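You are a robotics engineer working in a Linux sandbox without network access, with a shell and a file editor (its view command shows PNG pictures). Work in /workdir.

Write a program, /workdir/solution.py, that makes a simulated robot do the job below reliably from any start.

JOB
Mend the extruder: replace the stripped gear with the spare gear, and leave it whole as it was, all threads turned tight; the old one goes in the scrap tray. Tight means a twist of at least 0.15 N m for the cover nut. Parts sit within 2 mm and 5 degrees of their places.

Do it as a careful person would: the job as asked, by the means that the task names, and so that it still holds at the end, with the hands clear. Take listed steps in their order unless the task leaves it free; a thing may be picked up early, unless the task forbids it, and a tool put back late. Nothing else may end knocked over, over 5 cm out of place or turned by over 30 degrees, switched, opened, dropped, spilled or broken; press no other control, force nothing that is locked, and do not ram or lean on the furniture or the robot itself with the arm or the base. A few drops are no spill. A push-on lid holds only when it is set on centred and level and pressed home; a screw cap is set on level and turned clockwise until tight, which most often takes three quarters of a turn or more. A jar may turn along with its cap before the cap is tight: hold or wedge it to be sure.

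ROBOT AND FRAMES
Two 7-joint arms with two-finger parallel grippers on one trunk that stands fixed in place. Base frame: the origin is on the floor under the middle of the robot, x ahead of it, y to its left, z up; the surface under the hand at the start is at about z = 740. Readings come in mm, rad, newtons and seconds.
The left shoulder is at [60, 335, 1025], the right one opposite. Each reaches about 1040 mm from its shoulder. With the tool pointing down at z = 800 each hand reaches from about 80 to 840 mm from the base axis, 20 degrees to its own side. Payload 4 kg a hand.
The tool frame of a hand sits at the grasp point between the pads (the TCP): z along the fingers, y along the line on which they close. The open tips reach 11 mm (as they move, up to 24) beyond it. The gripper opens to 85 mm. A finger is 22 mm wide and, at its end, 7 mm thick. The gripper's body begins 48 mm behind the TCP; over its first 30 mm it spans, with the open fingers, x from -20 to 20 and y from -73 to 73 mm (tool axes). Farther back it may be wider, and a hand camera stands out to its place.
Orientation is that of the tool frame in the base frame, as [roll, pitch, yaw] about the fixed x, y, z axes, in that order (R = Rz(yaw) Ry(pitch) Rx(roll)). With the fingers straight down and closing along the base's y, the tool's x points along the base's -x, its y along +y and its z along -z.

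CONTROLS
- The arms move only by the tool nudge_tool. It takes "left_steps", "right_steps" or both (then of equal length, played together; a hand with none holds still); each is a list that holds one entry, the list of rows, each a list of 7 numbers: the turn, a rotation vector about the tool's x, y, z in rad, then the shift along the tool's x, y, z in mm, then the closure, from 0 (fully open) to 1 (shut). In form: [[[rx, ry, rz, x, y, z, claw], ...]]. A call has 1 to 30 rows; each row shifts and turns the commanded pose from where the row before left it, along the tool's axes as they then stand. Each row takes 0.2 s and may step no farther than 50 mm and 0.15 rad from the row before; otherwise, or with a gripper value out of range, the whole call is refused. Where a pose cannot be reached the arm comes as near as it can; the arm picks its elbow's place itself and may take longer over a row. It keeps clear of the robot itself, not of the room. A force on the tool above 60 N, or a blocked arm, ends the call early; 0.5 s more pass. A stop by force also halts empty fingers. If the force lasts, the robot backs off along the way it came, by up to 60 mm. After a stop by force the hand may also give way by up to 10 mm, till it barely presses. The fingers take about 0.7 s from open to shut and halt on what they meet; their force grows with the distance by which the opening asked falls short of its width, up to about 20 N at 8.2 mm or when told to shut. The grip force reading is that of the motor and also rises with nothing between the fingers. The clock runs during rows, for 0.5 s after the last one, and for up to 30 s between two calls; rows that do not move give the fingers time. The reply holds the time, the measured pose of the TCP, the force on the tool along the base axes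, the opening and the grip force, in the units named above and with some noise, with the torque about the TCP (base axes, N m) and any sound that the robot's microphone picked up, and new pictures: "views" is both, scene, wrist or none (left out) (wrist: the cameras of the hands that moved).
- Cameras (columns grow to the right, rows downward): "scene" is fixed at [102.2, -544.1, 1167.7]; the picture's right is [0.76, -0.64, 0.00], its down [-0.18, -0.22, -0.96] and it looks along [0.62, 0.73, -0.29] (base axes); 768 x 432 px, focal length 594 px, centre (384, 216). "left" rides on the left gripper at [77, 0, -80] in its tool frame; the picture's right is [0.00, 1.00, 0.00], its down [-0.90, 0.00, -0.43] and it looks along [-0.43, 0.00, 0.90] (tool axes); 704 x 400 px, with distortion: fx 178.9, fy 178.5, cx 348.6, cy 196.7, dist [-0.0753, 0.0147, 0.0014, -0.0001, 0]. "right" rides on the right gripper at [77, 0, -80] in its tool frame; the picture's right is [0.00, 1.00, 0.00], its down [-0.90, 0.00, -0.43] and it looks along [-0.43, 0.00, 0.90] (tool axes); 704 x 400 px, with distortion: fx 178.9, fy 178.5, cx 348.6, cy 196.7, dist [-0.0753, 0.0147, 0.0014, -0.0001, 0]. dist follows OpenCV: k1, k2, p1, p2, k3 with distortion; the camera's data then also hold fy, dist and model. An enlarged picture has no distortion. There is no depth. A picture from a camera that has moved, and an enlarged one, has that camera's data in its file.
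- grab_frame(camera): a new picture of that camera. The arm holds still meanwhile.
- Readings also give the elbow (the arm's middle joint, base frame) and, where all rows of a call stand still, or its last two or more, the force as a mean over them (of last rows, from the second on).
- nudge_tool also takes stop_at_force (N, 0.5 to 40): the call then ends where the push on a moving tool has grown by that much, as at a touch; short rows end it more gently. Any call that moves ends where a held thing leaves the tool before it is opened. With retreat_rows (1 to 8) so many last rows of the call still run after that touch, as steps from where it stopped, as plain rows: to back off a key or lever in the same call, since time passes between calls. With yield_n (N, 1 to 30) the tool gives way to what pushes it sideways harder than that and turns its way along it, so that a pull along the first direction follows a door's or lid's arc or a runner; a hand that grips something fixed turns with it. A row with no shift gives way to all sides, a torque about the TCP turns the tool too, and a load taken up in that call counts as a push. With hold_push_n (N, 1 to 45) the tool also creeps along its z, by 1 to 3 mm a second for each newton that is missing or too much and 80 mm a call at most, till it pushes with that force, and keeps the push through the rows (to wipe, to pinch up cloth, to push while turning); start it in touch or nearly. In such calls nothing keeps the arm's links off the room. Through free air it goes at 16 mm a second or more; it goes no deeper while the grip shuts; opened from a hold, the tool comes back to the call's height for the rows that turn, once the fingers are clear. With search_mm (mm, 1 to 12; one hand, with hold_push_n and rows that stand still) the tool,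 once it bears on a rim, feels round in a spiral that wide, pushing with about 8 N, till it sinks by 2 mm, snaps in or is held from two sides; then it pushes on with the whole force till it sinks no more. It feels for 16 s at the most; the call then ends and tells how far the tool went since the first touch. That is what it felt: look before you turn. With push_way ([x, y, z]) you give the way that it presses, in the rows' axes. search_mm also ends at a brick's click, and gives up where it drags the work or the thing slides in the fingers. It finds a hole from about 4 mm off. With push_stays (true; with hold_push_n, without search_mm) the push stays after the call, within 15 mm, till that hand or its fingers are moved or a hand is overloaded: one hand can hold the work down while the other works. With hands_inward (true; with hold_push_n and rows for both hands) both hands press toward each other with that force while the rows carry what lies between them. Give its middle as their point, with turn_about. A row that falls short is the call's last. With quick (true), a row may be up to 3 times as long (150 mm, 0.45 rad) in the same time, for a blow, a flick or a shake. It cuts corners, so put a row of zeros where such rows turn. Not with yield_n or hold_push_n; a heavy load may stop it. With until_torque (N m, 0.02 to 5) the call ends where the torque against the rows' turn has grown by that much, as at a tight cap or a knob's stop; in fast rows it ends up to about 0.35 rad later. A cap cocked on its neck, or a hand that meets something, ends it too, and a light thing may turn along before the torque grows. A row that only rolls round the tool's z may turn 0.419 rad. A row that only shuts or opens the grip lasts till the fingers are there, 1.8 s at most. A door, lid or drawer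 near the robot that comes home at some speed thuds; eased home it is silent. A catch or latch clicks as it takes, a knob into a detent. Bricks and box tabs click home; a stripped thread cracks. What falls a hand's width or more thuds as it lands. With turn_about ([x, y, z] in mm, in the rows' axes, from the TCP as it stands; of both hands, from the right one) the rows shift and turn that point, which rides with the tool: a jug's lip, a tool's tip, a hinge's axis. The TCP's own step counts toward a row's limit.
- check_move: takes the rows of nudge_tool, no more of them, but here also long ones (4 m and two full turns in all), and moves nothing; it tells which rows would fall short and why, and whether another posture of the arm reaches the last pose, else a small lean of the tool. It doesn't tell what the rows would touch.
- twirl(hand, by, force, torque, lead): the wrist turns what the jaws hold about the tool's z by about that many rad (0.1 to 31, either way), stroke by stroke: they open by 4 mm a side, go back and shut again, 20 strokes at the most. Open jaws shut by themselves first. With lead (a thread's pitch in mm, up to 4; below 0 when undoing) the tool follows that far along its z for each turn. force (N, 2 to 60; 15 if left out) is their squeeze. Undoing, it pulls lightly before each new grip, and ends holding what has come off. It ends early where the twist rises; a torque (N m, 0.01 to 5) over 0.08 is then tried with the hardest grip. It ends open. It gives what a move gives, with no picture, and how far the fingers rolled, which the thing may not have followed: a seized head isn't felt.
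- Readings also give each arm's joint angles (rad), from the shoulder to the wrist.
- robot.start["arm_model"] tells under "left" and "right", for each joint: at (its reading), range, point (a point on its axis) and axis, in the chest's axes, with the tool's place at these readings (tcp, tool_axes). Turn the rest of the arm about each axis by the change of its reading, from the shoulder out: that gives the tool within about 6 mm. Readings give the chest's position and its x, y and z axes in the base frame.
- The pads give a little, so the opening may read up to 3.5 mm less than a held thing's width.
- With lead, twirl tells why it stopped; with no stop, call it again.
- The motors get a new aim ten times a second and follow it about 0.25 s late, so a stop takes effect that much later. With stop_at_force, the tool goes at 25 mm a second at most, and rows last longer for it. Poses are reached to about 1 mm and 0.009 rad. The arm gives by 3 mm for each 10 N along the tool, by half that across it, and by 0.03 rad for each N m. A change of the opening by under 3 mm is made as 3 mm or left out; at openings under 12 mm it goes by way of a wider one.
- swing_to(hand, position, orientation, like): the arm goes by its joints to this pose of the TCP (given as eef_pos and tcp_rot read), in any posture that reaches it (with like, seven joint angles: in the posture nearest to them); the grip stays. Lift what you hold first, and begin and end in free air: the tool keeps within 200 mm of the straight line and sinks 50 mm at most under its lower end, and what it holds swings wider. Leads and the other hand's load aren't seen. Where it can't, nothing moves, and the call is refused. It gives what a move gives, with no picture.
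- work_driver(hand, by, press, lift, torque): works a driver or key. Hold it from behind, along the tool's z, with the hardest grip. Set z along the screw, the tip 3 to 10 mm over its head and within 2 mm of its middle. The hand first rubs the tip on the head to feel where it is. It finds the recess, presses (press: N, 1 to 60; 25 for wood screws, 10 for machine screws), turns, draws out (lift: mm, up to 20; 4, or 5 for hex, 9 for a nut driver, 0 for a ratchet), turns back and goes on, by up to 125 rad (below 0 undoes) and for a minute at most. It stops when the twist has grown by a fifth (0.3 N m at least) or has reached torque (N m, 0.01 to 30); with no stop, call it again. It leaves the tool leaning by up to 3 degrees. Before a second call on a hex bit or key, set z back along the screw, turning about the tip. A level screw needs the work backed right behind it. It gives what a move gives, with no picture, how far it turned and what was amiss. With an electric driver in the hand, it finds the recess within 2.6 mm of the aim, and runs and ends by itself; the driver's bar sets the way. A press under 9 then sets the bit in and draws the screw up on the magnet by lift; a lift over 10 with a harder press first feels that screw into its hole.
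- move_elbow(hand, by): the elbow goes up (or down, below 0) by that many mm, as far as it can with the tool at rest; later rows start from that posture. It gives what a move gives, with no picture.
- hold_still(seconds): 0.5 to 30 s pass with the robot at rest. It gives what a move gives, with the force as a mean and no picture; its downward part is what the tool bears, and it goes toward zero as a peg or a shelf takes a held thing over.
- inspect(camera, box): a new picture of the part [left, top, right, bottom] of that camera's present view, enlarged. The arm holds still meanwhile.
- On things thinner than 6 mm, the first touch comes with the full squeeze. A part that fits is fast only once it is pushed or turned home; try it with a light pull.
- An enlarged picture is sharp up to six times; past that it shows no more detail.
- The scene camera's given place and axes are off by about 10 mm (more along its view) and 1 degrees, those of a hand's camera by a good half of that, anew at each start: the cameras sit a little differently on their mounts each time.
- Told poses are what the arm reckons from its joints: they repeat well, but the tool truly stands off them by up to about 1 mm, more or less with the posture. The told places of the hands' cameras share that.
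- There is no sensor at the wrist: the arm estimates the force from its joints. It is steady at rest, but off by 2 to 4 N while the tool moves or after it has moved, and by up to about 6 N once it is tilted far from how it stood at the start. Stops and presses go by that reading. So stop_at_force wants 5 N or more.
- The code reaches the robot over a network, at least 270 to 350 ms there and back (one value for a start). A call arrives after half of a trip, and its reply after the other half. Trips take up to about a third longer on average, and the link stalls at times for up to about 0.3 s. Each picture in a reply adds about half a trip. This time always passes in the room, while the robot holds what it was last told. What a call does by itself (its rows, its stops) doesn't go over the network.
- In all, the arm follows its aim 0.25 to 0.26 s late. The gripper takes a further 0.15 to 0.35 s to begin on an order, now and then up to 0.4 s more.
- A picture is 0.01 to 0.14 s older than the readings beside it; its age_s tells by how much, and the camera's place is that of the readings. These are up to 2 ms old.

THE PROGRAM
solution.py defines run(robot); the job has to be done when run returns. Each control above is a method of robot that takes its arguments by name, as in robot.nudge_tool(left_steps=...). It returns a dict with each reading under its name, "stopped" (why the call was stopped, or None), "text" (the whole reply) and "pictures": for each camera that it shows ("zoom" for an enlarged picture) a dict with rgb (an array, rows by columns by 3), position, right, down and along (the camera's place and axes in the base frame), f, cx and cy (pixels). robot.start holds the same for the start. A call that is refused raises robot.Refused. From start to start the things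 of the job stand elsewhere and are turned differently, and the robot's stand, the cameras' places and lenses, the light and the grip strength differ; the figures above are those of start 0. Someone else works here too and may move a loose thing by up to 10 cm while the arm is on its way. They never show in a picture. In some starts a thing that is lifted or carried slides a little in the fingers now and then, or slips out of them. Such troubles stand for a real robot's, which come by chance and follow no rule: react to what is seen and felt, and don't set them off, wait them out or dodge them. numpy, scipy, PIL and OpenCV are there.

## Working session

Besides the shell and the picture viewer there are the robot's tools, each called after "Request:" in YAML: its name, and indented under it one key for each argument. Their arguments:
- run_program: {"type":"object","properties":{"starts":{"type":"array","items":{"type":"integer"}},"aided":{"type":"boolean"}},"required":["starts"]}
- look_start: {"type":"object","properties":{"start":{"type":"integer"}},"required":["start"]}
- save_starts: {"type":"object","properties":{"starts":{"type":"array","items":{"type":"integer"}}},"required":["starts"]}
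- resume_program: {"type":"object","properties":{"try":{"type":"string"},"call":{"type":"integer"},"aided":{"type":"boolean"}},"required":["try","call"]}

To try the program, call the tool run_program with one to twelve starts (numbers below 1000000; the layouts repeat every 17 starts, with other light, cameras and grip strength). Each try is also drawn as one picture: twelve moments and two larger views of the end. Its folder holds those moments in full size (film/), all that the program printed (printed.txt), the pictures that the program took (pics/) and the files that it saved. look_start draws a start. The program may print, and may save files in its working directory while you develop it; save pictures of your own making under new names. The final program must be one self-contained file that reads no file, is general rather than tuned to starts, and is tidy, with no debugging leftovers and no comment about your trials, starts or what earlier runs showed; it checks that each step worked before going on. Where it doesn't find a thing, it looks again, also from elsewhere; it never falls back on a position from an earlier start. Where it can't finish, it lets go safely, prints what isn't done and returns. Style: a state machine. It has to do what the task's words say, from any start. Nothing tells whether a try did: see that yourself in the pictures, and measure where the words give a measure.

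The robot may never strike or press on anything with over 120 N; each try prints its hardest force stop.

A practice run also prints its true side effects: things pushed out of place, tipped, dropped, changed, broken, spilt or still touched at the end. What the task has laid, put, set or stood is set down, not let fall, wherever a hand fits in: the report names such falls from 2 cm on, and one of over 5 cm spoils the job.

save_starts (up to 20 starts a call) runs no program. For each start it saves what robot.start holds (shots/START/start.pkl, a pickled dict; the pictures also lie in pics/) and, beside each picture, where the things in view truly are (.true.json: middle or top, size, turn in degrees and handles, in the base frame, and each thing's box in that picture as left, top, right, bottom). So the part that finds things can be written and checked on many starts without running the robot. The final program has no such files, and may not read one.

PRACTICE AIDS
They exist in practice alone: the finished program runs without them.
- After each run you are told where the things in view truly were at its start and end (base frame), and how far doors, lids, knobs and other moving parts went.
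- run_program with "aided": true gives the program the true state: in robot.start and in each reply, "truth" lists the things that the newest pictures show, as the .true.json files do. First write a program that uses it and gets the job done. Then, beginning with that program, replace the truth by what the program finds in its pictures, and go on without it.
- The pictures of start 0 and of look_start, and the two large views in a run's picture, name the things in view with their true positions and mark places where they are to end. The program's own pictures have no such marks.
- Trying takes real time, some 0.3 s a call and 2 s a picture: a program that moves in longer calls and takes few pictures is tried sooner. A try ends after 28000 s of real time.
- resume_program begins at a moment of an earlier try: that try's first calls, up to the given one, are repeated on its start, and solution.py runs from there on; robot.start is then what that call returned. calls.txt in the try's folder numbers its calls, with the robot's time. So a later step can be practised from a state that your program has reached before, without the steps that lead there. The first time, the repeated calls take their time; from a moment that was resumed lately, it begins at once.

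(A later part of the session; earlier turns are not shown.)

Request:
run_program:
  starts: [1,2,3,4,5,6,7,8,10,12,13,16]
  aided: true

```text
start 1: the program ran to its end; ended at 48 s after 33 calls; force stops 0; side effects: none; picture: runs/013_start1/film.png
truly, at the start (base frame, mm): spare gear middle [605.0, -215.0, 759.0], turned 43.0 degrees; extruder cover middle [581.0, -76.0, 825.0], turned -90.0 degrees; cover nut middle [581.0, -31.0, 837.0], turned -90.0 degrees; cover nut middle [581.0, -121.0, 837.0], turned -90.0 degrees; stripped gear middle [581.0, -86.0, 808.0], turned -84.0 degrees; scrap tray top [561.0, 58.0, 744.0], turned 88.0 degrees; scrap tray middle [561.0, 58.0, 749.0], turned -92.0 degrees; yellow fuse middle [555.0, -374.0, 756.0], turned -90.0 degrees; extruder leaflet middle [813.0, 52.0, 873.0], turned -83.0 degrees; blue motor driver middle [607.0, -374.0, 759.0], turned -90.0 degrees; red fuse middle [555.0, -419.0, 756.0], turned -90.0 degrees
truly, at the end (base frame, mm): spare gear middle [605.0, -215.0, 759.0], turned 43.0 degrees; extruder cover middle [581.0, -76.0, 825.0], turned -90.0 degrees; cover nut middle [581.0, -31.0, 837.0], turned -90.0 degrees; cover nut middle [581.0, -121.0, 837.0], turned -90.0 degrees; stripped gear middle [581.0, -86.0, 808.0], turned -84.0 degrees; scrap tray top [561.0, 58.0, 744.0], turned 88.0 degrees; yellow fuse middle [555.0, -374.0, 756.0], turned -90.0 degrees; red fuse middle [555.0, -419.0, 756.0], turned -90.0 degrees; blue motor driver middle [607.0, -374.0, 759.0], turned -90.0 degrees; wireless module middle [555.0, -464.0, 754.0], turned -90.0 degrees; gold motor driver middle [607.0, -419.0, 759.0], turned -90.0 degrees; blue motor driver middle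 [607.0, -464.0, 759.0], turned -90.0 degrees; scrap tray middle [561.0, 58.0, 749.0], turned -92.0 degrees; blue motor driver middle [607.0, -509.0, 759.0], turned -90.0 degrees
 t 1.9 [399.4, 280.0, 1020.0] [-3.138, -0.302, -2.841] F [0.0, -0.5, 0.9] T [0.08, -0.05, -0.11] w 85.2 0.1 j7 2.69 stop None
 t 3.5 [399.8, -280.0, 1019.1] [-3.14, -0.304, 2.84] F [2.1, -1.3, -1.8] T [-0.05, 0.35, 0.05] w 85.2 0.1 j7 2.529 stop None
shut 0.0 25.1
 t 10.6 [479.7, 111.2, 1019.3] [3.141, -0.002, -2.991] F [-0.8, -0.9, 0.3] T [0.11, -0.16, -0.06] w 85.2 0.2 j7 2.339 stop None
shut 0.0 25.1
 t 19.4 [479.3, -109.9, 1020.0] [-3.138, 0.0, 2.993] F [0.8, -0.5, -0.1] T [-0.06, -0.1, 0.07] w 85.2 0.0 j7 2.203 stop None
view t 22.3 [581.0, -75.8, 899.9] [-3.14, 0.0, 3.14] F [1.3, -1.6, -2.3] T [-0.03, -0.13, 0.15] w 85.2 0.1 j7 2.342 stop None
view t 25.3 [580.5, -75.3, 900.3] [-3.14, 0.002, 2.138] F [1.2, 0.8, -2.6] T [-0.11, 0.15, -0.13] w 85.2 0.1 j7 1.456 stop None
view t 28.2 [580.6, -75.6, 899.9] [3.14, 0.002, 1.142] F [1.0, -1.2, -2.4] T [0.29, 0.14, 0.02] w 85.2 0.1 j7 0.579 stop None
view t 32.3 [580.5, -76.1, 899.9] [3.14, -0.004, 0.044] F [-0.3, -1.7, -1.5] T [0.27, -0.18, 0.05] w 85.2 0.0 j7 -0.386 stop None
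view t 36.2 [550.2, -75.9, 883.6] [-3.141, 0.005, 1.648] F [0.5, -0.5, -2.5] T [0.17, -0.06, 0.03] w 85.2 0.0 j7 0.97 stop None
view t 40.2 [510.3, -76.0, 874.1] [-3.142, 0.501, 3.141] F [1.2, -0.5, -0.5] T [-0.09, -0.05, -0.06] w 85.2 0.1 j7 1.459 stop None
spare t 44.7 [585.0, -214.5, 898.1] [-3.138, 0.253, 2.946] F [1.4, 0.3, -0.7] T [-0.15, 0.08, 0.19] w 85.2 0.0 j7 2.159 stop None
['stopped', 'text', '2.73 times; it has an f, cx and cy of its own', 'truth', 'pictures']

start 2: the program ran to its end; ended at 49 s after 33 calls; force stops 0; side effects: none; picture: runs/013_start2/film.png
truly, at the start (base frame, mm): spare gear middle [706.0, -243.0, 759.0], turned 172.0 degrees; extruder cover middle [631.0, -126.0, 825.0], turned -90.0 degrees; cover nut middle [631.0, -81.0, 837.0], turned -90.0 degrees; cover nut middle [631.0, -171.0, 837.0], turned -90.0 degrees; stripped gear middle [631.0, -136.0, 808.0], turned -84.0 degrees; scrap tray top [631.0, 89.0, 744.0], turned 90.0 degrees; red fuse middle [605.0, -469.0, 756.0], turned -90.0 degrees; blue motor driver middle [657.0, -424.0, 759.0], turned -90.0 degrees; gold motor driver middle [657.0, -469.0, 759.0], turned -90.0 degrees; wireless module middle [605.0, -514.0, 754.0], turned -90.0 degrees; blue motor driver middle [657.0, -514.0, 759.0], turned -90.0 degrees; scrap tray middle [631.0, 89.0, 749.0], turned -90.0 degrees; blue motor driver middle [657.0, -559.0, 759.0], turned -90.0 degrees
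truly, at the end (base frame, mm): spare gear middle [706.0, -243.0, 759.0], turned 172.0 degrees; extruder cover middle [631.0, -126.0, 825.0], turned -90.0 degrees; cover nut middle [631.0, -81.0, 837.0], turned -90.0 degrees; cover nut middle [631.0, -171.0, 837.0], turned -90.0 degrees; stripped gear middle [631.0, -136.0, 808.0], turned -84.0 degrees; scrap tray top [631.0, 89.0, 744.0], turned 90.0 degrees; yellow fuse middle [605.0, -424.0, 756.0], turned -90.0 degrees; red fuse middle [605.0, -469.0, 756.0], turned -90.0 degrees; blue motor driver middle [657.0, -424.0, 759.0], turned -90.0 degrees; scrap tray middle [631.0, 89.0, 749.0], turned -90.0 degrees; wireless module middle [605.0, -514.0, 754.0], turned -90.0 degrees; gold motor driver middle [657.0, -469.0, 759.0], turned -90.0 degrees; blue motor driver middle [657.0, -514.0, 759.0], turned -90.0 degrees
 t 2.2 [400.2, 280.9, 1020.1] [-3.138, -0.299, -2.843] F [0.8, -0.3, 0.0] T [-0.08, 0.02, -0.31] w 85.2 0.0 j7 2.794 stop None
 t 3.9 [399.4, -280.3, 1020.9] [-3.142, -0.302, 2.842] F [1.7, 0.3, -0.5] T [-0.07, 0.21, 0.13] w 85.2 0.0 j7 2.22 stop None
shut 0.0 27.6
 t 10.2 [480.6, 108.7, 1019.7] [3.136, -0.003, -2.99] F [0.9, -0.8, -0.2] T [0.1, 0.17, -0.37] w 85.2 0.0 j7 2.452 stop None
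shut 0.0 23.9
 t 20.0 [479.6, -111.2, 1020.1] [3.14, 0.0, 2.993] F [-0.1, -0.9, -1.7] T [-0.2, 0.05, 0.3] w 85.2 0.0 j7 2.011 stop None
view t 23.8 [630.9, -126.3, 899.6] [3.14, 0.0, 3.14] F [-0.2, -0.4, -2.2] T [-0.19, 0.03, 0.06] w 85.2 0.1 j7 2.337 stop None
view t 26.8 [631.4, -126.3, 899.1] [-3.14, 0.0, 2.14] F [0.2, -1.8, -1.1] T [0.05, 0.18, 0.21] w 85.2 0.1 j7 1.412 stop None
view t 29.7 [631.3, -126.2, 900.1] [-3.142, 0.003, 1.14] F [-0.8, -1.4, -2.5] T [0.04, 0.01, 0.16] w 85.2 0.1 j7 0.51 stop None
view t 33.7 [631.2, -126.4, 899.8] [-3.138, 0.004, 0.044] F [0.5, 1.4, -0.6] T [-0.49, 0.11, 0.11] w 85.2 0.0 j7 -0.478 stop None
view t 37.6 [600.8, -125.5, 884.2] [3.14, 0.002, 1.646] F [0.4, -1.1, -0.2] T [0.04, 0.05, 0.2] w 85.2 0.0 j7 0.894 stop None
view t 41.6 [561.1, -126.0, 873.8] [-3.138, 0.501, -3.136] F [-1.3, -0.7, 0.4] T [-0.03, 0.14, 0.21] w 85.2 0.2 j7 1.484 stop None
spare t 45.6 [686.4, -243.7, 898.4] [-3.141, 0.244, 2.941] F [-0.3, -2.1, -1.4] T [-0.07, 0.07, 0.34] w 85.2 0.0 j7 2.19 stop None
['stopped', 'text', '2.73 times; it has an f, cx and cy of its own', 'truth', 'pictures']

start 3: the program ran to its end; ended at 47 s after 33 calls; force stops 0; side effects: none; picture: runs/013_start3/film.png
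truly, at the start (base frame, mm): spare gear middle [665.0, 32.0, 759.0], turned -109.0 degrees; extruder cover middle [681.0, -76.0, 825.0], turned -90.0 degrees; cover nut middle [681.0, -31.0, 837.0], turned -90.0 degrees; cover nut middle [681.0, -121.0, 837.0], turned -90.0 degrees; stripped gear middle [681.0, -86.0, 808.0], turned -84.0 degrees; scrap tray top [681.0, 139.0, 744.0], turned 90.0 degrees; scrap tray middle [681.0, 139.0, 749.0], turned -90.0 degrees; yellow fuse middle [655.0, -374.0, 756.0], turned -90.0 degrees
truly, at the end (base frame, mm): spare gear middle [665.0, 32.0, 759.0], turned -109.0 degrees; extruder cover middle [681.0, -76.0, 825.0], turned -90.0 degrees; cover nut middle [681.0, -31.0, 837.0], turned -90.0 degrees; cover nut middle [681.0, -121.0, 837.0], turned -90.0 degrees; stripped gear middle [681.0, -86.0, 808.0], turned -84.0 degrees; scrap tray top [681.0, 139.0, 744.0], turned 90.0 degrees; yellow fuse middle [655.0, -374.0, 756.0], turned -90.0 degrees; red fuse middle [655.0, -419.0, 756.0], turned -90.0 degrees; wireless module middle [655.0, -464.0, 754.0], turned -90.0 degrees; blue motor driver middle [707.0, -374.0, 759.0], turned -90.0 degrees; scrap tray middle [681.0, 139.0, 749.0], turned -90.0 degrees; gold motor driver middle [707.0, -419.0, 759.0], turned -90.0 degrees; blue motor driver middle [707.0, -464.0, 759.0], turned -90.0 degrees
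 t 1.6 [399.6, 280.3, 1019.7] [-3.14, -0.301, -2.84] F [1.1, -1.2, -0.3] T [0.23, -0.09, 0.15] w 85.2 0.0 j7 2.609 stop None
 t 3.3 [399.4, -280.1, 1020.2] [3.138, -0.299, 2.838] F [-0.6, 0.4, 1.1] T [-0.18, -0.17, 0.11] w 85.2 0.1 j7 2.58 stop None
shut 0.0 33.9
 t 10.0 [480.8, 109.0, 1019.4] [3.14, -0.007, -2.995] F [-0.1, 0.2, -2.2] T [-0.14, -0.15, 0.07] w 85.2 0.0 j7 2.269 stop None
shut 0.0 33.2
 t 19.2 [480.7, -109.8, 1019.7] [-3.14, -0.004, 2.992] F [-1.0, -1.8, -0.6] T [0.12, -0.19, 0.14] w 85.2 0.0 j7 2.241 stop None
view t 22.2 [681.4, -76.6, 900.5] [3.142, -0.007, -3.14] F [-2.1, 0.1, -0.1] T [-0.2, -0.31, 0.0] w 85.2 0.2 j7 2.578 stop None
view t 25.1 [681.2, -76.5, 899.5] [-3.142, -0.001, 2.138] F [0.0, 0.5, 0.7] T [-0.12, 0.07, -0.15] w 85.2 0.0 j7 1.618 stop None
view t 28.1 [681.2, -76.3, 899.7] [-3.138, 0.0, 1.14] F [-1.0, -1.7, 0.5] T [-0.02, -0.05, 0.06] w 85.2 0.1 j7 0.675 stop None
view t 32.0 [681.1, -76.9, 899.7] [-3.138, 0.0, 0.037] F [-0.5, 0.5, -0.6] T [-0.23, -0.07, 0.13] w 85.2 0.1 j7 -0.363 stop None
view t 36.0 [651.1, -76.4, 884.8] [3.14, 0.002, 1.644] F [-0.1, -1.0, 0.5] T [0.09, 0.03, 0.01] w 85.2 0.0 j7 1.091 stop None
view t 39.9 [610.7, -76.2, 874.8] [3.141, 0.501, 3.138] F [0.5, -1.2, -0.4] T [0.08, 0.07, 0.07] w 85.2 0.0 j7 1.754 stop None
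spare t 43.3 [645.6, 31.3, 898.4] [-3.138, 0.249, 2.945] F [-1.7, -0.9, -0.2] T [0.02, -0.18, 0.01] w 85.2 0.1 j7 2.014 stop None
['stopped', 'text', '2.73 times; it has an f, cx and cy of its own', 'truth', 'pictures']

start 4: the program ran to its end; ended at 50 s after 33 calls; force stops 0; side effects: none; picture: runs/013_start4/film.png
truly, at the start (base frame, mm): spare gear middle [790.0, -192.0, 759.0], turned 173.0 degrees; extruder cover middle [681.0, -26.0, 825.0], turned -90.0 degrees; cover nut middle [681.0, 19.0, 837.0], turned -90.0 degrees; cover nut middle [681.0, -71.0, 837.0], turned -90.0 degrees; stripped gear middle [681.0, -36.0, 808.0], turned -84.0 degrees; scrap tray top [725.0, 103.0, 744.0], turned -64.0 degrees; scrap tray middle [725.0, 103.0, 749.0], turned 116.0 degrees
truly, at the end (base frame, mm): spare gear middle [790.0, -192.0, 759.0], turned 173.0 degrees; extruder cover middle [681.0, -26.0, 825.0], turned -90.0 degrees; cover nut middle [681.0, 19.0, 837.0], turned -90.0 degrees; cover nut middle [681.0, -71.0, 837.0], turned -90.0 degrees; stripped gear middle [681.0, -36.0, 808.0], turned -84.0 degrees; scrap tray top [725.0, 103.0, 744.0], turned -64.0 degrees; yellow fuse middle [655.0, -324.0, 756.0], turned -90.0 degrees; red fuse middle [655.0, -369.0, 756.0], turned -90.0 degrees; wireless module middle [655.0, -414.0, 754.0], turned -90.0 degrees; blue motor driver middle [707.0, -324.0, 759.0], turned -90.0 degrees; gold motor driver middle [707.0, -369.0, 759.0], turned -90.0 degrees; blue motor driver middle [707.0, -414.0, 759.0], turned -90.0 degrees; blue motor driver middle [707.0, -459.0, 759.0], turned -90.0 degrees
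 t 1.7 [399.2, 280.0, 1020.4] [-3.14, -0.302, -2.838] F [1.1, -1.0, 1.6] T [0.24, 0.03, 0.11] w 85.3 0.0 j7 2.716 stop None
 t 3.3 [399.2, -280.2, 1019.5] [-3.141, -0.304, 2.838] F [-1.7, 0.8, -0.1] T [-0.24, -0.16, 0.14] w 85.3 0.1 j7 2.608 stop None
shut 0.0 30.2
 t 10.0 [479.9, 111.3, 1019.7] [-3.141, 0.0, -2.995] F [0.2, 0.4, 0.7] T [-0.03, -0.09, 0.17] w 84.7 0.0 j7 2.372 stop None
shut 0.0 30.7
 t 19.3 [480.1, -110.5, 1020.3] [3.14, 0.0, 2.993] F [-1.0, 1.0, -0.2] T [-0.31, -0.26, 0.07] w 85.3 0.1 j7 2.271 stop None
view t 22.5 [680.8, -26.6, 900.5] [3.138, -0.002, 3.14] F [0.4, 1.2, 0.3] T [-0.32, 0.0, 0.02] w 85.3 0.1 j7 2.566 stop None
view t 25.3 [680.7, -27.0, 899.8] [-3.14, 0.0, 2.14] F [-2.4, -0.8, -0.3] T [0.01, -0.37, 0.03] w 85.3 0.1 j7 1.593 stop None
view t 28.9 [680.9, -25.8, 900.6] [-3.142, 0.004, 1.147] F [-1.4, 1.6, 0.3] T [-0.29, -0.25, -0.03] w 85.3 0.0 j7 0.63 stop None
view t 32.9 [680.6, -25.4, 900.8] [-3.142, 0.0, 0.042] F [-0.4, 0.4, 0.7] T [-0.05, -0.06, 0.01] w 85.3 0.1 j7 -0.442 stop None
view t 36.8 [650.9, -26.4, 884.1] [3.14, 0.003, 1.644] F [-1.0, 1.2, -0.3] T [-0.22, -0.15, -0.03] w 85.3 0.2 j7 1.037 stop None
view t 40.7 [610.0, -25.8, 874.7] [3.14, 0.501, 3.14] F [-0.7, 0.6, -0.5] T [-0.06, -0.04, 0.0] w 85.3 0.0 j7 1.735 stop None
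spare t 45.4 [770.0, -191.2, 900.2] [3.14, 0.25, 2.941] F [-0.4, 1.1, -0.8] T [-0.28, -0.21, -0.07] w 85.3 0.1 j7 2.445 stop None
['stopped', 'text', '2.73 times; it has an f, cx and cy of its own', 'truth', 'pictures']

start 5: the program ran to its end; ended at 47 s after 33 calls; force stops 0; side effects: none; picture: runs/013_start5/film.png
truly, at the start (base frame, mm): spare gear middle [707.0, -247.0, 759.0], turned -8.0 degrees; extruder cover middle [631.0, -76.0, 825.0], turned -90.0 degrees; cover nut middle [631.0, -31.0, 837.0], turned -90.0 degrees; cover nut middle [631.0, -121.0, 837.0], turned -90.0 degrees; stripped gear middle [631.0, -86.0, 808.0], turned -84.0 degrees; scrap tray top [631.0, 139.0, 744.0], turned 90.0 degrees; scrap tray middle [631.0, 139.0, 749.0], turned -90.0 degrees; yellow fuse middle [605.0, -374.0, 756.0], turned -90.0 degrees; red fuse middle [605.0, -419.0, 756.0], turned -90.0 degrees; blue motor driver middle [657.0, -374.0, 759.0], turned -90.0 degrees
truly, at the end (base frame, mm): spare gear middle [707.0, -247.0, 759.0], turned -8.0 degrees; extruder cover middle [631.0, -76.0, 825.0], turned -90.0 degrees; cover nut middle [631.0, -31.0, 837.0], turned -90.0 degrees; cover nut middle [631.0, -121.0, 837.0], turned -90.0 degrees; stripped gear middle [631.0, -86.0, 808.0], turned -84.0 degrees; scrap tray top [631.0, 139.0, 744.0], turned 90.0 degrees; yellow fuse middle [605.0, -374.0, 756.0], turned -90.0 degrees; red fuse middle [605.0, -419.0, 756.0], turned -90.0 degrees; blue motor driver middle [657.0, -374.0, 759.0], turned -90.0 degrees; wireless module middle [605.0, -464.0, 754.0], turned -90.0 degrees; scrap tray middle [631.0, 139.0, 749.0], turned -90.0 degrees; gold motor driver middle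 [657.0, -419.0, 759.0], turned -90.0 degrees; blue motor driver middle [657.0, -464.0, 759.0], turned -90.0 degrees; blue motor driver middle [657.0, -509.0, 759.0], turned -90.0 degrees
 t 2.5 [400.5, 279.5, 1020.1] [3.138, -0.298, -2.842] F [-1.0, 0.0, 0.4] T [0.19, -0.38, 0.04] w 85.2 0.1 j7 2.705 stop None
 t 4.2 [399.8, -280.2, 1019.6] [-3.14, -0.304, 2.842] F [-1.0, -1.4, -0.5] T [0.17, 0.05, -0.09] w 85.2 0.1 j7 2.337 stop None
shut 0.0 22.3
 t 11.0 [480.1, 110.3, 1019.2] [3.14, -0.002, -2.988] F [-3.5, 2.0, 1.8] T [-0.04, -0.79, 0.06] w 85.2 0.1 j7 2.356 stop None
shut 0.0 22.0
 t 19.5 [480.3, -109.6, 1019.7] [-3.135, -0.005, 2.993] F [-1.5, -0.8, -0.8] T [0.04, -0.38, -0.03] w 85.2 0.1 j7 2.077 stop None
view t 22.3 [631.2, -75.3, 899.6] [3.14, -0.007, 3.142] F [-1.3, -0.1, 1.2] T [-0.13, -0.08, 0.05] w 85.2 0.0 j7 2.36 stop None
view t 25.2 [630.8, -76.3, 899.6] [-3.138, -0.002, 2.141] F [-1.5, 0.2, 0.0] T [-0.13, -0.31, -0.28] w 85.2 0.1 j7 1.421 stop None
view t 28.1 [630.9, -76.1, 899.7] [3.141, 0.0, 1.14] F [-1.3, -1.9, -0.3] T [0.48, 0.09, -0.33] w 85.2 0.0 j7 0.508 stop None
view t 32.2 [630.7, -76.3, 899.8] [-3.141, -0.002, 0.042] F [-1.6, -0.8, 0.7] T [0.03, -0.02, -0.1] w 85.2 0.0 j7 -0.499 stop None
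view t 36.1 [600.9, -76.0, 884.2] [3.141, 0.0, 1.644] F [-1.5, 0.0, 0.3] T [0.02, 0.02, 0.08] w 85.2 0.0 j7 0.902 stop None
view t 40.0 [560.3, -76.1, 874.0] [3.14, 0.497, 3.14] F [0.2, 0.7, -1.8] T [0.09, 0.12, -0.17] w 85.2 0.2 j7 1.508 stop None
spare t 43.9 [687.4, -247.4, 898.8] [-3.142, 0.248, 2.943] F [-0.8, 1.0, -0.7] T [-0.09, -0.08, -0.21] w 85.2 0.1 j7 2.243 stop None
['stopped', 'text', '2.73 times; it has an f, cx and cy of its own', 'truth', 'pictures']

start 6: the program ran to its end; ended at 46 s after 33 calls; force stops 0; side effects: none; picture: runs/013_start6/film.png
truly, at the start (base frame, mm): spare gear middle [623.0, -120.0, 759.0], turned 135.0 degrees; extruder cover middle [631.0, -26.0, 825.0], turned -90.0 degrees; cover nut middle [631.0, 19.0, 837.0], turned -90.0 degrees; cover nut middle [631.0, -71.0, 837.0], turned -90.0 degrees; stripped gear middle [631.0, -36.0, 808.0], turned -84.0 degrees; scrap tray top [658.0, 100.0, 744.0], turned 162.0 degrees; scrap tray middle [658.0, 100.0, 749.0], turned -18.0 degrees; yellow fuse middle [605.0, -324.0, 756.0], turned -90.0 degrees; red fuse middle [605.0, -369.0, 756.0], turned -90.0 degrees; blue motor driver middle [657.0, -324.0, 759.0], turned -90.0 degrees; gold motor driver middle [657.0, -369.0, 759.0], turned -90.0 degrees; wireless module middle [605.0, -414.0, 754.0], turned -90.0 degrees
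truly, at the end (base frame, mm): spare gear middle [623.0, -120.0, 759.0], turned 135.0 degrees; extruder cover middle [631.0, -26.0, 825.0], turned -90.0 degrees; cover nut middle [631.0, 19.0, 837.0], turned -90.0 degrees; cover nut middle [631.0, -71.0, 837.0], turned -90.0 degrees; stripped gear middle [631.0, -36.0, 808.0], turned -84.0 degrees; scrap tray top [658.0, 100.0, 744.0], turned 162.0 degrees; yellow fuse middle [605.0, -324.0, 756.0], turned -90.0 degrees; red fuse middle [605.0, -369.0, 756.0], turned -90.0 degrees; wireless module middle [605.0, -414.0, 754.0], turned -90.0 degrees; blue motor driver middle [657.0, -324.0, 759.0], turned -90.0 degrees; gold motor driver middle [657.0, -369.0, 759.0], turned -90.0 degrees; blue motor driver middle [657.0, -414.0, 759.0], turned -90.0 degrees; blue motor driver middle [657.0, -459.0, 759.0], turned -90.0 degrees; scrap tray middle [658.0, 100.0, 749.0], turned -18.0 degrees
 t 1.5 [399.6, 279.6, 1020.3] [-3.14, -0.297, -2.841] F [0.9, -0.1, 0.4] T [-0.01, -0.04, -0.05] w 85.3 0.0 j7 2.482 stop None
 t 3.1 [399.5, -280.6, 1020.1] [3.136, -0.302, 2.843] F [2.0, 0.3, 1.1] T [0.02, 0.25, 0.14] w 85.3 0.2 j7 2.402 stop None
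shut 0.0 24.0
 t 9.1 [479.9, 109.5, 1019.7] [3.14, 0.0, -2.99] F [0.7, 1.1, -0.4] T [-0.17, -0.14, -0.06] w 85.3 0.0 j7 2.164 stop None
shut 0.0 23.2
 t 18.5 [479.3, -111.0, 1020.0] [3.138, -0.004, 2.988] F [1.1, -0.5, -0.5] T [0.03, 0.18, 0.02] w 85.3 0.1 j7 2.114 stop None
view t 21.4 [630.0, -27.0, 898.8] [-3.135, -0.005, -3.138] F [0.0, -0.7, -0.7] T [0.16, -0.05, 0.15] w 85.3 0.0 j7 2.353 stop None
view t 25.1 [630.4, -26.5, 899.1] [-3.14, 0.001, 2.145] F [0.3, -1.5, -0.2] T [0.26, 0.01, 0.11] w 85.3 0.1 j7 1.407 stop None
view t 28.0 [630.4, -27.4, 899.8] [-3.14, 0.002, 1.14] F [-0.1, -0.8, 0.8] T [0.11, 0.01, 0.04] w 85.3 0.1 j7 0.48 stop None
view t 31.9 [630.7, -26.5, 900.5] [-3.14, 0.0, 0.042] F [0.2, -0.9, -0.5] T [0.18, 0.08, -0.08] w 85.3 0.2 j7 -0.543 stop None
view t 35.8 [600.3, -26.4, 884.4] [3.136, 0.002, 1.642] F [1.4, -1.3, 0.4] T [0.2, 0.21, -0.01] w 85.3 0.1 j7 0.867 stop None
view t 39.7 [560.5, -26.1, 874.3] [-3.141, 0.503, -3.14] F [0.6, 0.7, 0.4] T [-0.1, 0.0, -0.11] w 85.3 0.0 j7 1.51 stop None
spare t 43.0 [602.5, -120.3, 899.3] [3.136, 0.246, 2.945] F [0.0, -0.2, -0.5] T [0.18, -0.03, 0.03] w 85.3 0.0 j7 1.93 stop None
['stopped', 'text', '2.73 times; it has an f, cx and cy of its own', 'truth', 'pictures']

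start 7: the program ran to its end; ended at 47 s after 33 calls; force stops 0; side effects: none; picture: runs/013_start7/film.png
truly, at the start (base frame, mm): spare gear middle [399.0, 96.0, 759.0], turned -85.0 degrees; extruder cover middle [581.0, 74.0, 825.0], turned -90.0 degrees; cover nut middle [581.0, 119.0, 837.0], turned -90.0 degrees; cover nut middle [581.0, 29.0, 837.0], turned -90.0 degrees; stripped gear middle [581.0, 64.0, 808.0], turned -84.0 degrees; scrap tray top [581.0, 289.0, 744.0], turned 90.0 degrees; scrap tray middle [581.0, 289.0, 749.0], turned -90.0 degrees; yellow fuse middle [555.0, -224.0, 756.0], turned -90.0 degrees; blue motor driver middle [607.0, -224.0, 759.0], turned -90.0 degrees; red fuse middle [555.0, -269.0, 756.0], turned -90.0 degrees; gold motor driver middle [607.0, -269.0, 759.0], turned -90.0 degrees; wireless module middle [555.0, -314.0, 754.0], turned -90.0 degrees; blue motor driver middle [607.0, -314.0, 759.0], turned -90.0 degrees; extruder leaflet middle [815.0, 203.0, 873.0], turned -94.0 degrees; blue motor driver middle [607.0, -359.0, 759.0], turned -90.0 degrees
truly, at the end (base frame, mm): spare gear middle [399.0, 96.0, 759.0], turned -85.0 degrees; extruder cover middle [581.0, 74.0, 825.0], turned -90.0 degrees; cover nut middle [581.0, 119.0, 837.0], turned -90.0 degrees; cover nut middle [581.0, 29.0, 837.0], turned -90.0 degrees; stripped gear middle [581.0, 64.0, 808.0], turned -84.0 degrees; scrap tray top [581.0, 289.0, 744.0], turned 90.0 degrees; red fuse middle [555.0, -269.0, 756.0], turned -90.0 degrees; wireless module middle [555.0, -314.0, 754.0], turned -90.0 degrees; yellow fuse middle [555.0, -224.0, 756.0], turned -90.0 degrees; scrap tray middle [581.0, 289.0, 749.0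], turned -90.0 degrees; gold motor driver middle [607.0, -269.0, 759.0], turned -90.0 degrees; blue motor driver middle [607.0, -314.0, 759.0], turned -90.0 degrees; blue motor driver middle [607.0, -224.0, 759.0], turned -90.0 degrees; blue motor driver middle [607.0, -359.0, 759.0], turned -90.0 degrees
 t 1.5 [399.7, 279.6, 1020.4] [3.138, -0.295, -2.84] F [-0.9, -1.4, -0.5] T [0.32, -0.03, -0.13] w 85.0 0.0 j7 -3.016 stop None
 t 3.6 [399.5, -280.6, 1020.1] [3.14, -0.299, 2.845] F [2.5, 1.2, -0.1] T [-0.05, 0.32, -0.04] w 85.0 0.2 j7 2.731 stop None
shut 0.0 18.0
 t 10.8 [479.4, 110.7, 1020.6] [3.14, 0.0, -2.993] F [-0.6, -0.1, 0.4] T [0.14, -0.03, -0.07] w 85.0 0.0 j7 -3.06 stop None
view t 14.5 [580.5, 73.9, 900.7] [-3.14, 0.004, -3.138] F [-2.6, 0.9, 0.8] T [-0.01, -0.14, -0.07] w 85.0 0.0 j7 -2.981 stop None
view t 16.8 [579.8, 73.5, 900.5] [3.14, -0.002, -2.937] F [-1.3, 0.4, 0.1] T [0.06, 0.07, -0.09] w 85.0 0.1 j7 -3.056 stop None
view t 18.5 [579.8, 73.4, 900.9] [-3.142, -0.002, -2.937] F [-1.2, 0.7, -0.1] T [0.03, 0.07, -0.13] w 85.0 0.0 j7 -3.056 stop None
view t 21.4 [579.8, 73.4, 900.9] [-3.142, -0.002, -2.937] F [-1.3, 0.4, 0.0] T [0.05, 0.06, -0.08] w 85.0 0.0 j7 -3.056 stop None
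view t 26.2 [609.1, 80.8, 884.1] [-3.141, 0.003, 1.75] F [-1.3, 0.6, 0.5] T [-0.17, 0.01, -0.12] w 85.0 0.1 j7 -1.529 stop None
view t 30.1 [511.2, 74.2, 875.2] [-3.141, 0.503, 3.14] F [0.9, 1.1, -0.9] T [0.01, 0.12, -0.11] w 85.0 0.0 j7 -2.592 stop None
spare t 34.2 [378.7, 96.5, 899.9] [3.14, 0.251, -2.946] F [-0.5, 0.7, -0.5] T [-0.15, 0.03, -0.06] w 85.0 0.1 j7 -2.836 stop None
shut 0.0 17.4
 t 43.6 [479.8, -110.0, 1020.1] [-3.138, -0.002, 2.997] F [0.4, 1.5, 1.3] T [-0.24, 0.05, -0.05] w 85.0 0.1 j7 2.393 stop None
['stopped', 'text', '2.73 times; it has an f, cx and cy of its own', 'truth', 'pictures']

start 8: the program ran to its end; ended at 49 s after 33 calls; force stops 0; side effects: none; picture: runs/013_start8/film.png
truly, at the start (base frame, mm): spare gear middle [707.0, 11.0, 759.0], turned -39.0 degrees; extruder cover middle [631.0, -26.0, 825.0], turned -90.0 degrees; cover nut middle [631.0, 19.0, 837.0], turned -90.0 degrees; cover nut middle [631.0, -71.0, 837.0], turned -90.0 degrees; stripped gear middle [631.0, -36.0, 808.0], turned -84.0 degrees; scrap tray top [649.0, 112.0, 744.0], turned 92.0 degrees; yellow fuse middle [605.0, -324.0, 756.0], turned -90.0 degrees; scrap tray middle [649.0, 112.0, 749.0], turned -88.0 degrees; red fuse middle [605.0, -369.0, 756.0], turned -90.0 degrees; blue motor driver middle [657.0, -324.0, 759.0], turned -90.0 degrees; gold motor driver middle [657.0, -369.0, 759.0], turned -90.0 degrees; wireless module middle [605.0, -414.0, 754.0], turned -90.0 degrees
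truly, at the end (base frame, mm): spare gear middle [707.0, 11.0, 759.0], turned -39.0 degrees; extruder cover middle [631.0, -26.0, 825.0], turned -90.0 degrees; cover nut middle [631.0, 19.0, 837.0], turned -90.0 degrees; cover nut middle [631.0, -71.0, 837.0], turned -90.0 degrees; stripped gear middle [631.0, -36.0, 808.0], turned -84.0 degrees; scrap tray top [649.0, 112.0, 744.0], turned 92.0 degrees; yellow fuse middle [605.0, -324.0, 756.0], turned -90.0 degrees; red fuse middle [605.0, -369.0, 756.0], turned -90.0 degrees; wireless module middle [605.0, -414.0, 754.0], turned -90.0 degrees; blue motor driver middle [657.0, -324.0, 759.0], turned -90.0 degrees; gold motor driver middle [657.0, -369.0, 759.0], turned -90.0 degrees; blue motor driver middle [657.0, -414.0, 759.0], turned -90.0 degrees; scrap tray middle [649.0, 112.0, 749.0], turned -88.0 degrees; blue motor driver middle [657.0, -459.0, 759.0], turned -90.0 degrees
 t 1.6 [399.1, 279.8, 1019.9] [-3.14, -0.298, -2.842] F [-0.5, -0.8, -0.4] T [-0.1, 0.09, -0.16] w 85.1 0.1 j7 2.693 stop None
 t 3.3 [399.4, -280.5, 1020.1] [3.138, -0.298, 2.84] F [-0.1, 0.7, -0.3] T [-0.03, 0.22, -0.01] w 85.1 0.1 j7 2.424 stop None
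shut 0.0 17.1
 t 9.9 [480.0, 109.0, 1020.0] [-3.14, 0.002, -2.993] F [-2.0, 0.5, -0.5] T [-0.28, -0.34, -0.12] w 85.1 0.1 j7 2.344 stop None
shut 0.0 16.9
 t 19.7 [479.8, -110.6, 1019.3] [-3.14, 0.0, 2.99] F [-0.6, 1.3, 1.0] T [-0.28, -0.2, 0.04] w 85.1 0.1 j7 2.126 stop None
view t 22.7 [630.7, -27.3, 899.2] [3.142, -0.002, 3.136] F [-1.3, -0.1, 1.1] T [0.02, -0.11, -0.05] w 85.1 0.1 j7 2.354 stop None
view t 25.6 [630.4, -27.7, 899.7] [-3.138, 0.003, 2.143] F [-1.6, 0.9, 1.8] T [-0.18, -0.25, -0.07] w 85.1 0.0 j7 1.428 stop None
view t 28.5 [630.6, -27.4, 900.0] [3.141, 0.003, 1.138] F [-2.6, 0.2, 2.2] T [-0.02, -0.45, 0.0] w 85.1 0.0 j7 0.487 stop None
view t 32.6 [630.3, -27.6, 899.8] [3.141, -0.002, 0.04] F [-1.8, 2.0, 1.2] T [-0.22, -0.23, 0.08] w 85.1 0.1 j7 -0.522 stop None
view t 37.4 [599.9, -26.4, 883.4] [3.142, -0.002, 1.641] F [-1.7, 0.7, 0.0] T [-0.19, -0.24, -0.08] w 85.1 0.2 j7 0.881 stop None
view t 41.3 [560.2, -27.1, 873.7] [-3.136, 0.503, -3.138] F [-1.3, -0.4, 1.4] T [0.11, -0.14, -0.07] w 85.1 0.1 j7 1.522 stop None
spare t 44.9 [686.4, 10.8, 898.2] [-3.138, 0.244, 2.939] F [-0.4, 1.6, 1.7] T [-0.23, 0.03, 0.03] w 85.1 0.0 j7 2.077 stop None
['stopped', 'text', '2.73 times; it has an f, cx and cy of its own', 'truth', 'pictures']

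start 10: the program ran to its end; ended at 47 s after 33 calls; force stops 0; side effects: none; picture: runs/013_start10/film.png
truly, at the start (base frame, mm): spare gear middle [524.0, 112.0, 759.0], turned 4.0 degrees; extruder cover middle [681.0, 23.0, 825.0], turned -90.0 degrees; cover nut middle [681.0, 68.0, 837.0], turned -90.0 degrees; cover nut middle [681.0, -22.0, 837.0], turned -90.0 degrees; stripped gear middle [681.0, 13.0, 808.0], turned -84.0 degrees; scrap tray top [634.0, 153.0, 744.0], turned 18.0 degrees; scrap tray middle [634.0, 153.0, 749.0], turned -162.0 degrees; yellow fuse middle [655.0, -274.0, 756.0], turned -90.0 degrees; red fuse middle [655.0, -319.0, 756.0], turned -90.0 degrees; blue motor driver middle [707.0, -274.0, 759.0], turned -90.0 degrees
truly, at the end (base frame, mm): spare gear middle [524.0, 112.0, 759.0], turned 4.0 degrees; extruder cover middle [681.0, 23.0, 825.0], turned -90.0 degrees; cover nut middle [681.0, 68.0, 837.0], turned -90.0 degrees; cover nut middle [681.0, -22.0, 837.0], turned -90.0 degrees; stripped gear middle [681.0, 13.0, 808.0], turned -84.0 degrees; scrap tray top [634.0, 153.0, 744.0], turned 18.0 degrees; yellow fuse middle [655.0, -274.0, 756.0], turned -90.0 degrees; red fuse middle [655.0, -319.0, 756.0], turned -90.0 degrees; wireless module middle [655.0, -364.0, 754.0], turned -90.0 degrees; scrap tray middle [634.0, 153.0, 749.0], turned -162.0 degrees; blue motor driver middle [707.0, -274.0, 759.0], turned -90.0 degrees; gold motor driver middle [707.0, -319.0, 759.0], turned -90.0 degrees; blue motor driver middle [707.0, -364.0, 759.0], turned -90.0 degrees; blue motor driver middle [707.0, -409.0, 759.0], turned -90.0 degrees
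 t 1.5 [399.3, 280.6, 1020.2] [-3.141, -0.298, -2.841] F [-0.6, 0.0, 0.3] T [0.22, -0.15, -0.04] w 85.1 0.2 j7 2.592 stop None
 t 3.4 [399.5, -280.0, 1019.3] [3.138, -0.298, 2.845] F [0.6, -0.2, 1.8] T [-0.14, 0.09, -0.02] w 85.1 0.1 j7 2.649 stop None
shut 0.0 21.7
 t 9.9 [480.6, 109.5, 1019.6] [3.141, -0.005, -2.992] F [-0.7, -0.7, -1.1] T [-0.01, 0.02, -0.03] w 85.1 0.1 j7 2.251 stop None
view t 13.1 [681.0, 23.8, 899.4] [-3.14, -0.009, 3.14] F [0.5, -0.5, -0.3] T [-0.02, 0.12, -0.03] w 85.1 0.1 j7 2.569 stop None
view t 16.0 [680.2, 22.8, 900.2] [3.138, 0.0, -2.145] F [-0.6, 0.1, -0.3] T [0.0, -0.06, 0.01] w 85.1 0.1 j7 1.59 stop None
view t 19.0 [680.5, 23.2, 900.1] [3.14, 0.0, -1.143] F [0.1, -0.1, -0.8] T [0.0, -0.01, 0.04] w 85.1 0.1 j7 0.618 stop None
view t 22.9 [680.1, 22.9, 899.6] [3.136, 0.0, -0.04] F [0.4, 0.1, -0.6] T [0.02, -0.03, 0.1] w 85.1 0.1 j7 -0.452 stop None
view t 26.9 [650.9, 22.7, 884.3] [-3.14, 0.002, -1.642] F [0.2, -0.5, -1.0] T [-0.01, 0.07, 0.09] w 85.1 0.1 j7 1.011 stop None
view t 30.8 [610.5, 23.0, 874.5] [-3.138, 0.501, -3.138] F [0.8, 1.3, -1.4] T [-0.31, -0.25, -0.05] w 85.1 0.0 j7 1.721 stop None
spare t 34.5 [504.2, 112.8, 899.5] [-3.138, 0.251, -2.943] F [0.8, -0.4, -0.6] T [0.1, -0.06, 0.14] w 85.1 0.0 j7 1.827 stop None
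shut 0.0 19.1
 t 44.1 [480.0, -111.3, 1019.7] [-3.142, 0.0, 2.99] F [-0.5, -0.4, 1.9] T [-0.04, -0.01, -0.08] w 85.1 0.0 j7 2.297 stop None
['stopped', 'text', '2.73 times; it has an f, cx and cy of its own', 'truth', 'pictures']

start 12: the program ran to its end; ended at 46 s after 33 calls; force stops 0; side effects: none; picture: runs/013_start12/film.png
truly, at the start (base frame, mm): spare gear middle [551.0, -32.0, 759.0], turned -99.0 degrees; extruder cover middle [681.0, -76.0, 825.0], turned -90.0 degrees; cover nut middle [681.0, -31.0, 837.0], turned -90.0 degrees; cover nut middle [681.0, -121.0, 837.0], turned -90.0 degrees; stripped gear middle [681.0, -86.0, 808.0], turned -84.0 degrees; scrap tray top [681.0, 139.0, 744.0], turned 90.0 degrees; yellow fuse middle [655.0, -374.0, 756.0], turned -90.0 degrees; scrap tray middle [681.0, 139.0, 749.0], turned -90.0 degrees; red fuse middle [655.0, -419.0, 756.0], turned -90.0 degrees; blue motor driver middle [707.0, -374.0, 759.0], turned -90.0 degrees; wireless module middle [655.0, -464.0, 754.0], turned -90.0 degrees; gold motor driver middle [707.0, -419.0, 759.0], turned -90.0 degrees; blue motor driver middle [707.0, -464.0, 759.0], turned -90.0 degrees; blue motor driver middle [707.0, -509.0, 759.0], turned -90.0 degrees
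truly, at the end (base frame, mm): spare gear middle [551.0, -32.0, 759.0], turned -99.0 degrees; extruder cover middle [681.0, -76.0, 825.0], turned -90.0 degrees; cover nut middle [681.0, -31.0, 837.0], turned -90.0 degrees; cover nut middle [681.0, -121.0, 837.0], turned -90.0 degrees; stripped gear middle [681.0, -86.0, 808.0], turned -84.0 degrees; scrap tray top [681.0, 139.0, 744.0], turned 90.0 degrees; yellow fuse middle [655.0, -374.0, 756.0], turned -90.0 degrees; red fuse middle [655.0, -419.0, 756.0], turned -90.0 degrees; wireless module middle [655.0, -464.0, 754.0], turned -90.0 degrees; blue motor driver middle [707.0, -374.0, 759.0], turned -90.0 degrees; scrap tray middle [681.0, 139.0, 749.0], turned -90.0 degrees; gold motor driver middle [707.0, -419.0, 759.0], turned -90.0 degrees; blue motor driver middle [707.0, -464.0, 759.0], turned -90.0 degrees
 t 1.7 [399.2, 280.0, 1020.1] [3.142, -0.3, -2.839] F [0.5, 0.0, 0.9] T [-0.01, -0.15, 0.18] w 85.1 0.1 j7 2.635 stop None
 t 3.3 [399.9, -280.2, 1020.5] [-3.141, -0.304, 2.842] F [-0.1, -0.8, 0.0] T [-0.07, -0.07, 0.04] w 85.1 0.1 j7 2.25 stop None
shut 0.0 16.2
 t 9.6 [479.7, 109.4, 1020.2] [3.142, -0.004, -2.989] F [-0.4, 0.9, 0.2] T [-0.18, -0.04, -0.05] w 85.1 0.1 j7 2.29 stop None
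shut 0.0 16.2
 t 18.3 [480.3, -110.3, 1019.8] [-3.138, -0.004, 2.99] F [-0.1, -0.5, 0.1] T [-0.01, -0.22, 0.07] w 85.1 0.1 j7 2.023 stop None
view t 21.5 [680.3, -76.5, 900.2] [3.14, -0.007, 3.142] F [0.0, 0.0, -0.1] T [-0.27, -0.16, -0.08] w 85.1 0.0 j7 2.477 stop None
view t 24.4 [681.3, -76.0, 900.4] [-3.14, -0.002, 2.141] F [0.2, -0.8, 0.5] T [-0.04, 0.02, 0.07] w 85.1 0.1 j7 1.504 stop None
view t 27.4 [680.8, -75.7, 900.0] [-3.138, 0.003, 1.138] F [1.2, -0.9, 0.1] T [-0.02, 0.03, 0.08] w 85.1 0.0 j7 0.545 stop None
view t 31.4 [681.2, -76.2, 900.4] [-3.138, 0.0, 0.04] F [0.5, -1.1, 1.0] T [-0.01, -0.03, 0.05] w 85.1 0.0 j7 -0.508 stop None
view t 35.3 [650.9, -76.0, 884.5] [3.136, -0.002, 1.642] F [0.9, -0.2, 0.2] T [-0.22, -0.08, 0.15] w 85.1 0.1 j7 0.911 stop None
view t 39.2 [610.6, -76.0, 875.1] [-3.136, 0.501, -3.138] F [0.4, -1.2, 1.6] T [0.23, 0.15, -0.02] w 85.1 0.2 j7 1.602 stop None
spare t 42.5 [530.3, -32.0, 899.4] [-3.141, 0.253, 2.939] F [0.1, -0.5, 0.8] T [-0.01, -0.04, 0.12] w 85.1 0.1 j7 1.607 stop None
['stopped', 'text', '2.73 times; it has an f, cx and cy of its own', 'truth', 'pictures']

start 13: the program ran to its end; ended at 48 s after 33 calls; force stops 0; side effects: none; picture: runs/013_start13/film.png
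truly, at the start (base frame, mm): spare gear middle [492.0, -105.0, 759.0], turned -142.0 degrees; extruder cover middle [681.0, -26.0, 825.0], turned -90.0 degrees; cover nut middle [681.0, 19.0, 837.0], turned -90.0 degrees; cover nut middle [681.0, -71.0, 837.0], turned -90.0 degrees; stripped gear middle [681.0, -36.0, 808.0], turned -84.0 degrees; scrap tray top [725.0, 101.0, 744.0], turned -126.0 degrees; yellow fuse middle [655.0, -324.0, 756.0], turned -90.0 degrees
truly, at the end (base frame, mm): spare gear middle [492.0, -105.0, 759.0], turned -142.0 degrees; extruder cover middle [681.0, -26.0, 825.0], turned -90.0 degrees; cover nut middle [681.0, 19.0, 837.0], turned -90.0 degrees; cover nut middle [681.0, -71.0, 837.0], turned -90.0 degrees; stripped gear middle [681.0, -36.0, 808.0], turned -84.0 degrees; scrap tray top [725.0, 101.0, 744.0], turned -126.0 degrees; yellow fuse middle [655.0, -324.0, 756.0], turned -90.0 degrees; red fuse middle [655.0, -369.0, 756.0], turned -90.0 degrees; wireless module middle [655.0, -414.0, 754.0], turned -90.0 degrees; blue motor driver middle [707.0, -324.0, 759.0], turned -90.0 degrees; gold motor driver middle [707.0, -369.0, 759.0], turned -90.0 degrees; blue motor driver middle [707.0, -414.0, 759.0], turned -90.0 degrees; blue motor driver middle [707.0, -459.0, 759.0], turned -90.0 degrees
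 t 1.7 [399.1, 279.8, 1019.8] [3.142, -0.3, -2.841] F [-0.2, -0.2, 0.5] T [0.02, 0.02, 0.07] w 85.3 0.0 j7 2.677 stop None
 t 3.4 [399.8, -280.3, 1020.0] [3.136, -0.305, 2.84] F [1.3, -1.1, -1.6] T [0.38, 0.3, -0.02] w 85.3 0.2 j7 2.386 stop None
shut 0.0 21.4
 t 9.8 [480.5, 109.7, 1018.9] [3.135, -0.006, -2.991] F [-0.1, 2.7, -0.2] T [-0.35, 0.06, -0.04] w 85.3 0.0 j7 2.327 stop None
shut 0.0 21.8
 t 19.1 [479.8, -109.3, 1019.9] [-3.14, -0.005, 2.991] F [1.5, -1.9, -0.2] T [0.29, 0.19, 0.0] w 85.3 0.0 j7 2.103 stop None
view t 22.7 [680.0, -24.7, 900.0] [3.138, -0.005, 3.14] F [-1.1, -2.7, -2.0] T [0.38, -0.06, 0.05] w 85.3 0.1 j7 2.512 stop None
view t 25.9 [680.6, -26.3, 899.7] [-3.14, -0.002, 2.141] F [-1.0, -1.7, 0.2] T [0.24, -0.05, -0.02] w 85.3 0.1 j7 1.527 stop None
view t 28.9 [680.1, -25.7, 900.3] [3.14, 0.005, 1.142] F [2.1, -1.6, -0.3] T [0.34, 0.49, -0.1] w 85.3 0.0 j7 0.553 stop None
view t 33.0 [680.1, -26.1, 899.4] [3.141, 0.0, 0.04] F [2.1, 0.3, 0.1] T [0.05, 0.41, 0.04] w 85.3 0.0 j7 -0.529 stop None
view t 37.2 [650.7, -25.6, 884.9] [-3.141, 0.002, 1.646] F [0.1, -1.1, 0.3] T [0.21, 0.11, 0.03] w 85.3 0.0 j7 0.935 stop None
view t 41.2 [610.3, -25.7, 874.4] [3.14, 0.497, -3.138] F [0.0, 0.0, -0.6] T [0.06, 0.01, 0.06] w 85.3 0.0 j7 1.621 stop None
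spare t 45.3 [471.8, -105.5, 900.0] [3.14, 0.248, 2.939] F [-0.2, -1.9, 1.4] T [0.27, 0.0, 0.28] w 85.3 0.1 j7 1.595 stop None
['stopped', 'text', '2.73 times; it has an f, cx and cy of its own', 'truth', 'pictures']

start 16: the program ran to its end; ended at 46 s after 33 calls; force stops 0; side effects: none; picture: runs/013_start16/film.png
truly, at the start (base frame, mm): spare gear middle [392.0, -244.0, 759.0], turned -178.0 degrees; extruder cover middle [581.0, -77.0, 825.0], turned -90.0 degrees; cover nut middle [581.0, -32.0, 837.0], turned -90.0 degrees; cover nut middle [581.0, -122.0, 837.0], turned -90.0 degrees; stripped gear middle [581.0, -87.0, 808.0], turned -84.0 degrees; scrap tray top [581.0, 139.0, 744.0], turned 90.0 degrees; scrap tray middle [581.0, 139.0, 749.0], turned -90.0 degrees; yellow fuse middle [555.0, -374.0, 756.0], turned -90.0 degrees; red fuse middle [555.0, -419.0, 756.0], turned -90.0 degrees; blue motor driver middle [607.0, -374.0, 759.0], turned -90.0 degrees; gold motor driver middle [607.0, -419.0, 759.0], turned -90.0 degrees
truly, at the end (base frame, mm): spare gear middle [392.0, -244.0, 759.0], turned -178.0 degrees; extruder cover middle [581.0, -77.0, 825.0], turned -90.0 degrees; cover nut middle [581.0, -32.0, 837.0], turned -90.0 degrees; cover nut middle [581.0, -122.0, 837.0], turned -90.0 degrees; stripped gear middle [581.0, -87.0, 808.0], turned -84.0 degrees; scrap tray top [581.0, 139.0, 744.0], turned 90.0 degrees; yellow fuse middle [555.0, -374.0, 756.0], turned -90.0 degrees; red fuse middle [555.0, -419.0, 756.0], turned -90.0 degrees; blue motor driver middle [607.0, -374.0, 759.0], turned -90.0 degrees; wireless module middle [555.0, -464.0, 754.0], turned -90.0 degrees; scrap tray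 middle [581.0, 139.0, 749.0], turned -90.0 degrees; gold motor driver middle [607.0, -419.0, 759.0], turned -90.0 degrees; blue motor driver middle [607.0, -464.0, 759.0], turned -90.0 degrees; blue motor driver middle [607.0, -509.0, 759.0], turned -90.0 degrees
 t 1.5 [400.0, 280.1, 1020.2] [-3.14, -0.3, -2.841] F [0.6, -0.8, -0.4] T [0.21, -0.01, -0.05] w 85.3 0.0 j7 2.529 stop None
 t 3.1 [399.9, -279.4, 1019.7] [3.14, -0.304, 2.843] F [-0.8, -1.9, -1.7] T [0.32, 0.28, -0.09] w 85.3 0.1 j7 2.203 stop None
shut 0.0 16.8
 t 10.3 [480.0, 110.7, 1020.6] [3.138, -0.002, -2.99] F [0.2, -0.1, 0.0] T [0.0, 0.02, -0.12] w 84.8 0.1 j7 2.199 stop None
shut 0.0 18.0
 t 19.9 [480.0, -109.7, 1019.7] [-3.14, 0.0, 2.992] F [-1.1, -0.1, -1.0] T [-0.1, -0.17, 0.05] w 85.3 0.0 j7 1.997 stop None
view t 22.6 [581.3, -76.4, 900.2] [-3.138, 0.0, 3.14] F [-0.1, 0.1, -1.0] T [-0.04, 0.11, -0.11] w 85.3 0.0 j7 2.176 stop None
view t 25.5 [580.7, -76.7, 899.8] [3.14, -0.002, 2.138] F [-1.3, 0.3, -0.9] T [0.09, -0.03, -0.1] w 85.3 0.0 j7 1.264 stop None
view t 28.5 [581.1, -76.6, 900.2] [-3.138, -0.002, 1.139] F [-0.8, -0.4, -1.1] T [-0.04, -0.08, -0.12] w 85.3 0.0 j7 0.384 stop None
view t 32.4 [581.4, -76.9, 899.8] [3.14, -0.002, 0.042] F [-0.1, -0.6, -1.5] T [-0.1, 0.17, -0.08] w 85.3 0.1 j7 -0.588 stop None
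view t 36.3 [551.0, -76.1, 884.7] [-3.138, 0.002, 1.641] F [0.7, -1.1, -0.9] T [0.2, 0.21, -0.03] w 85.3 0.1 j7 0.761 stop None
view t 40.1 [510.8, -76.6, 874.7] [-3.141, 0.497, -3.137] F [0.5, 1.4, -1.0] T [-0.04, 0.03, -0.06] w 85.3 0.1 j7 1.333 stop None
spare t 44.2 [371.8, -243.6, 898.4] [3.139, 0.255, 2.943] F [0.0, 0.9, -0.5] T [-0.25, 0.27, -0.1] w 85.3 0.0 j7 1.728 stop None
['stopped', 'text', '2.73 times; it has an f, cx and cy of its own', 'truth', 'pictures']
```

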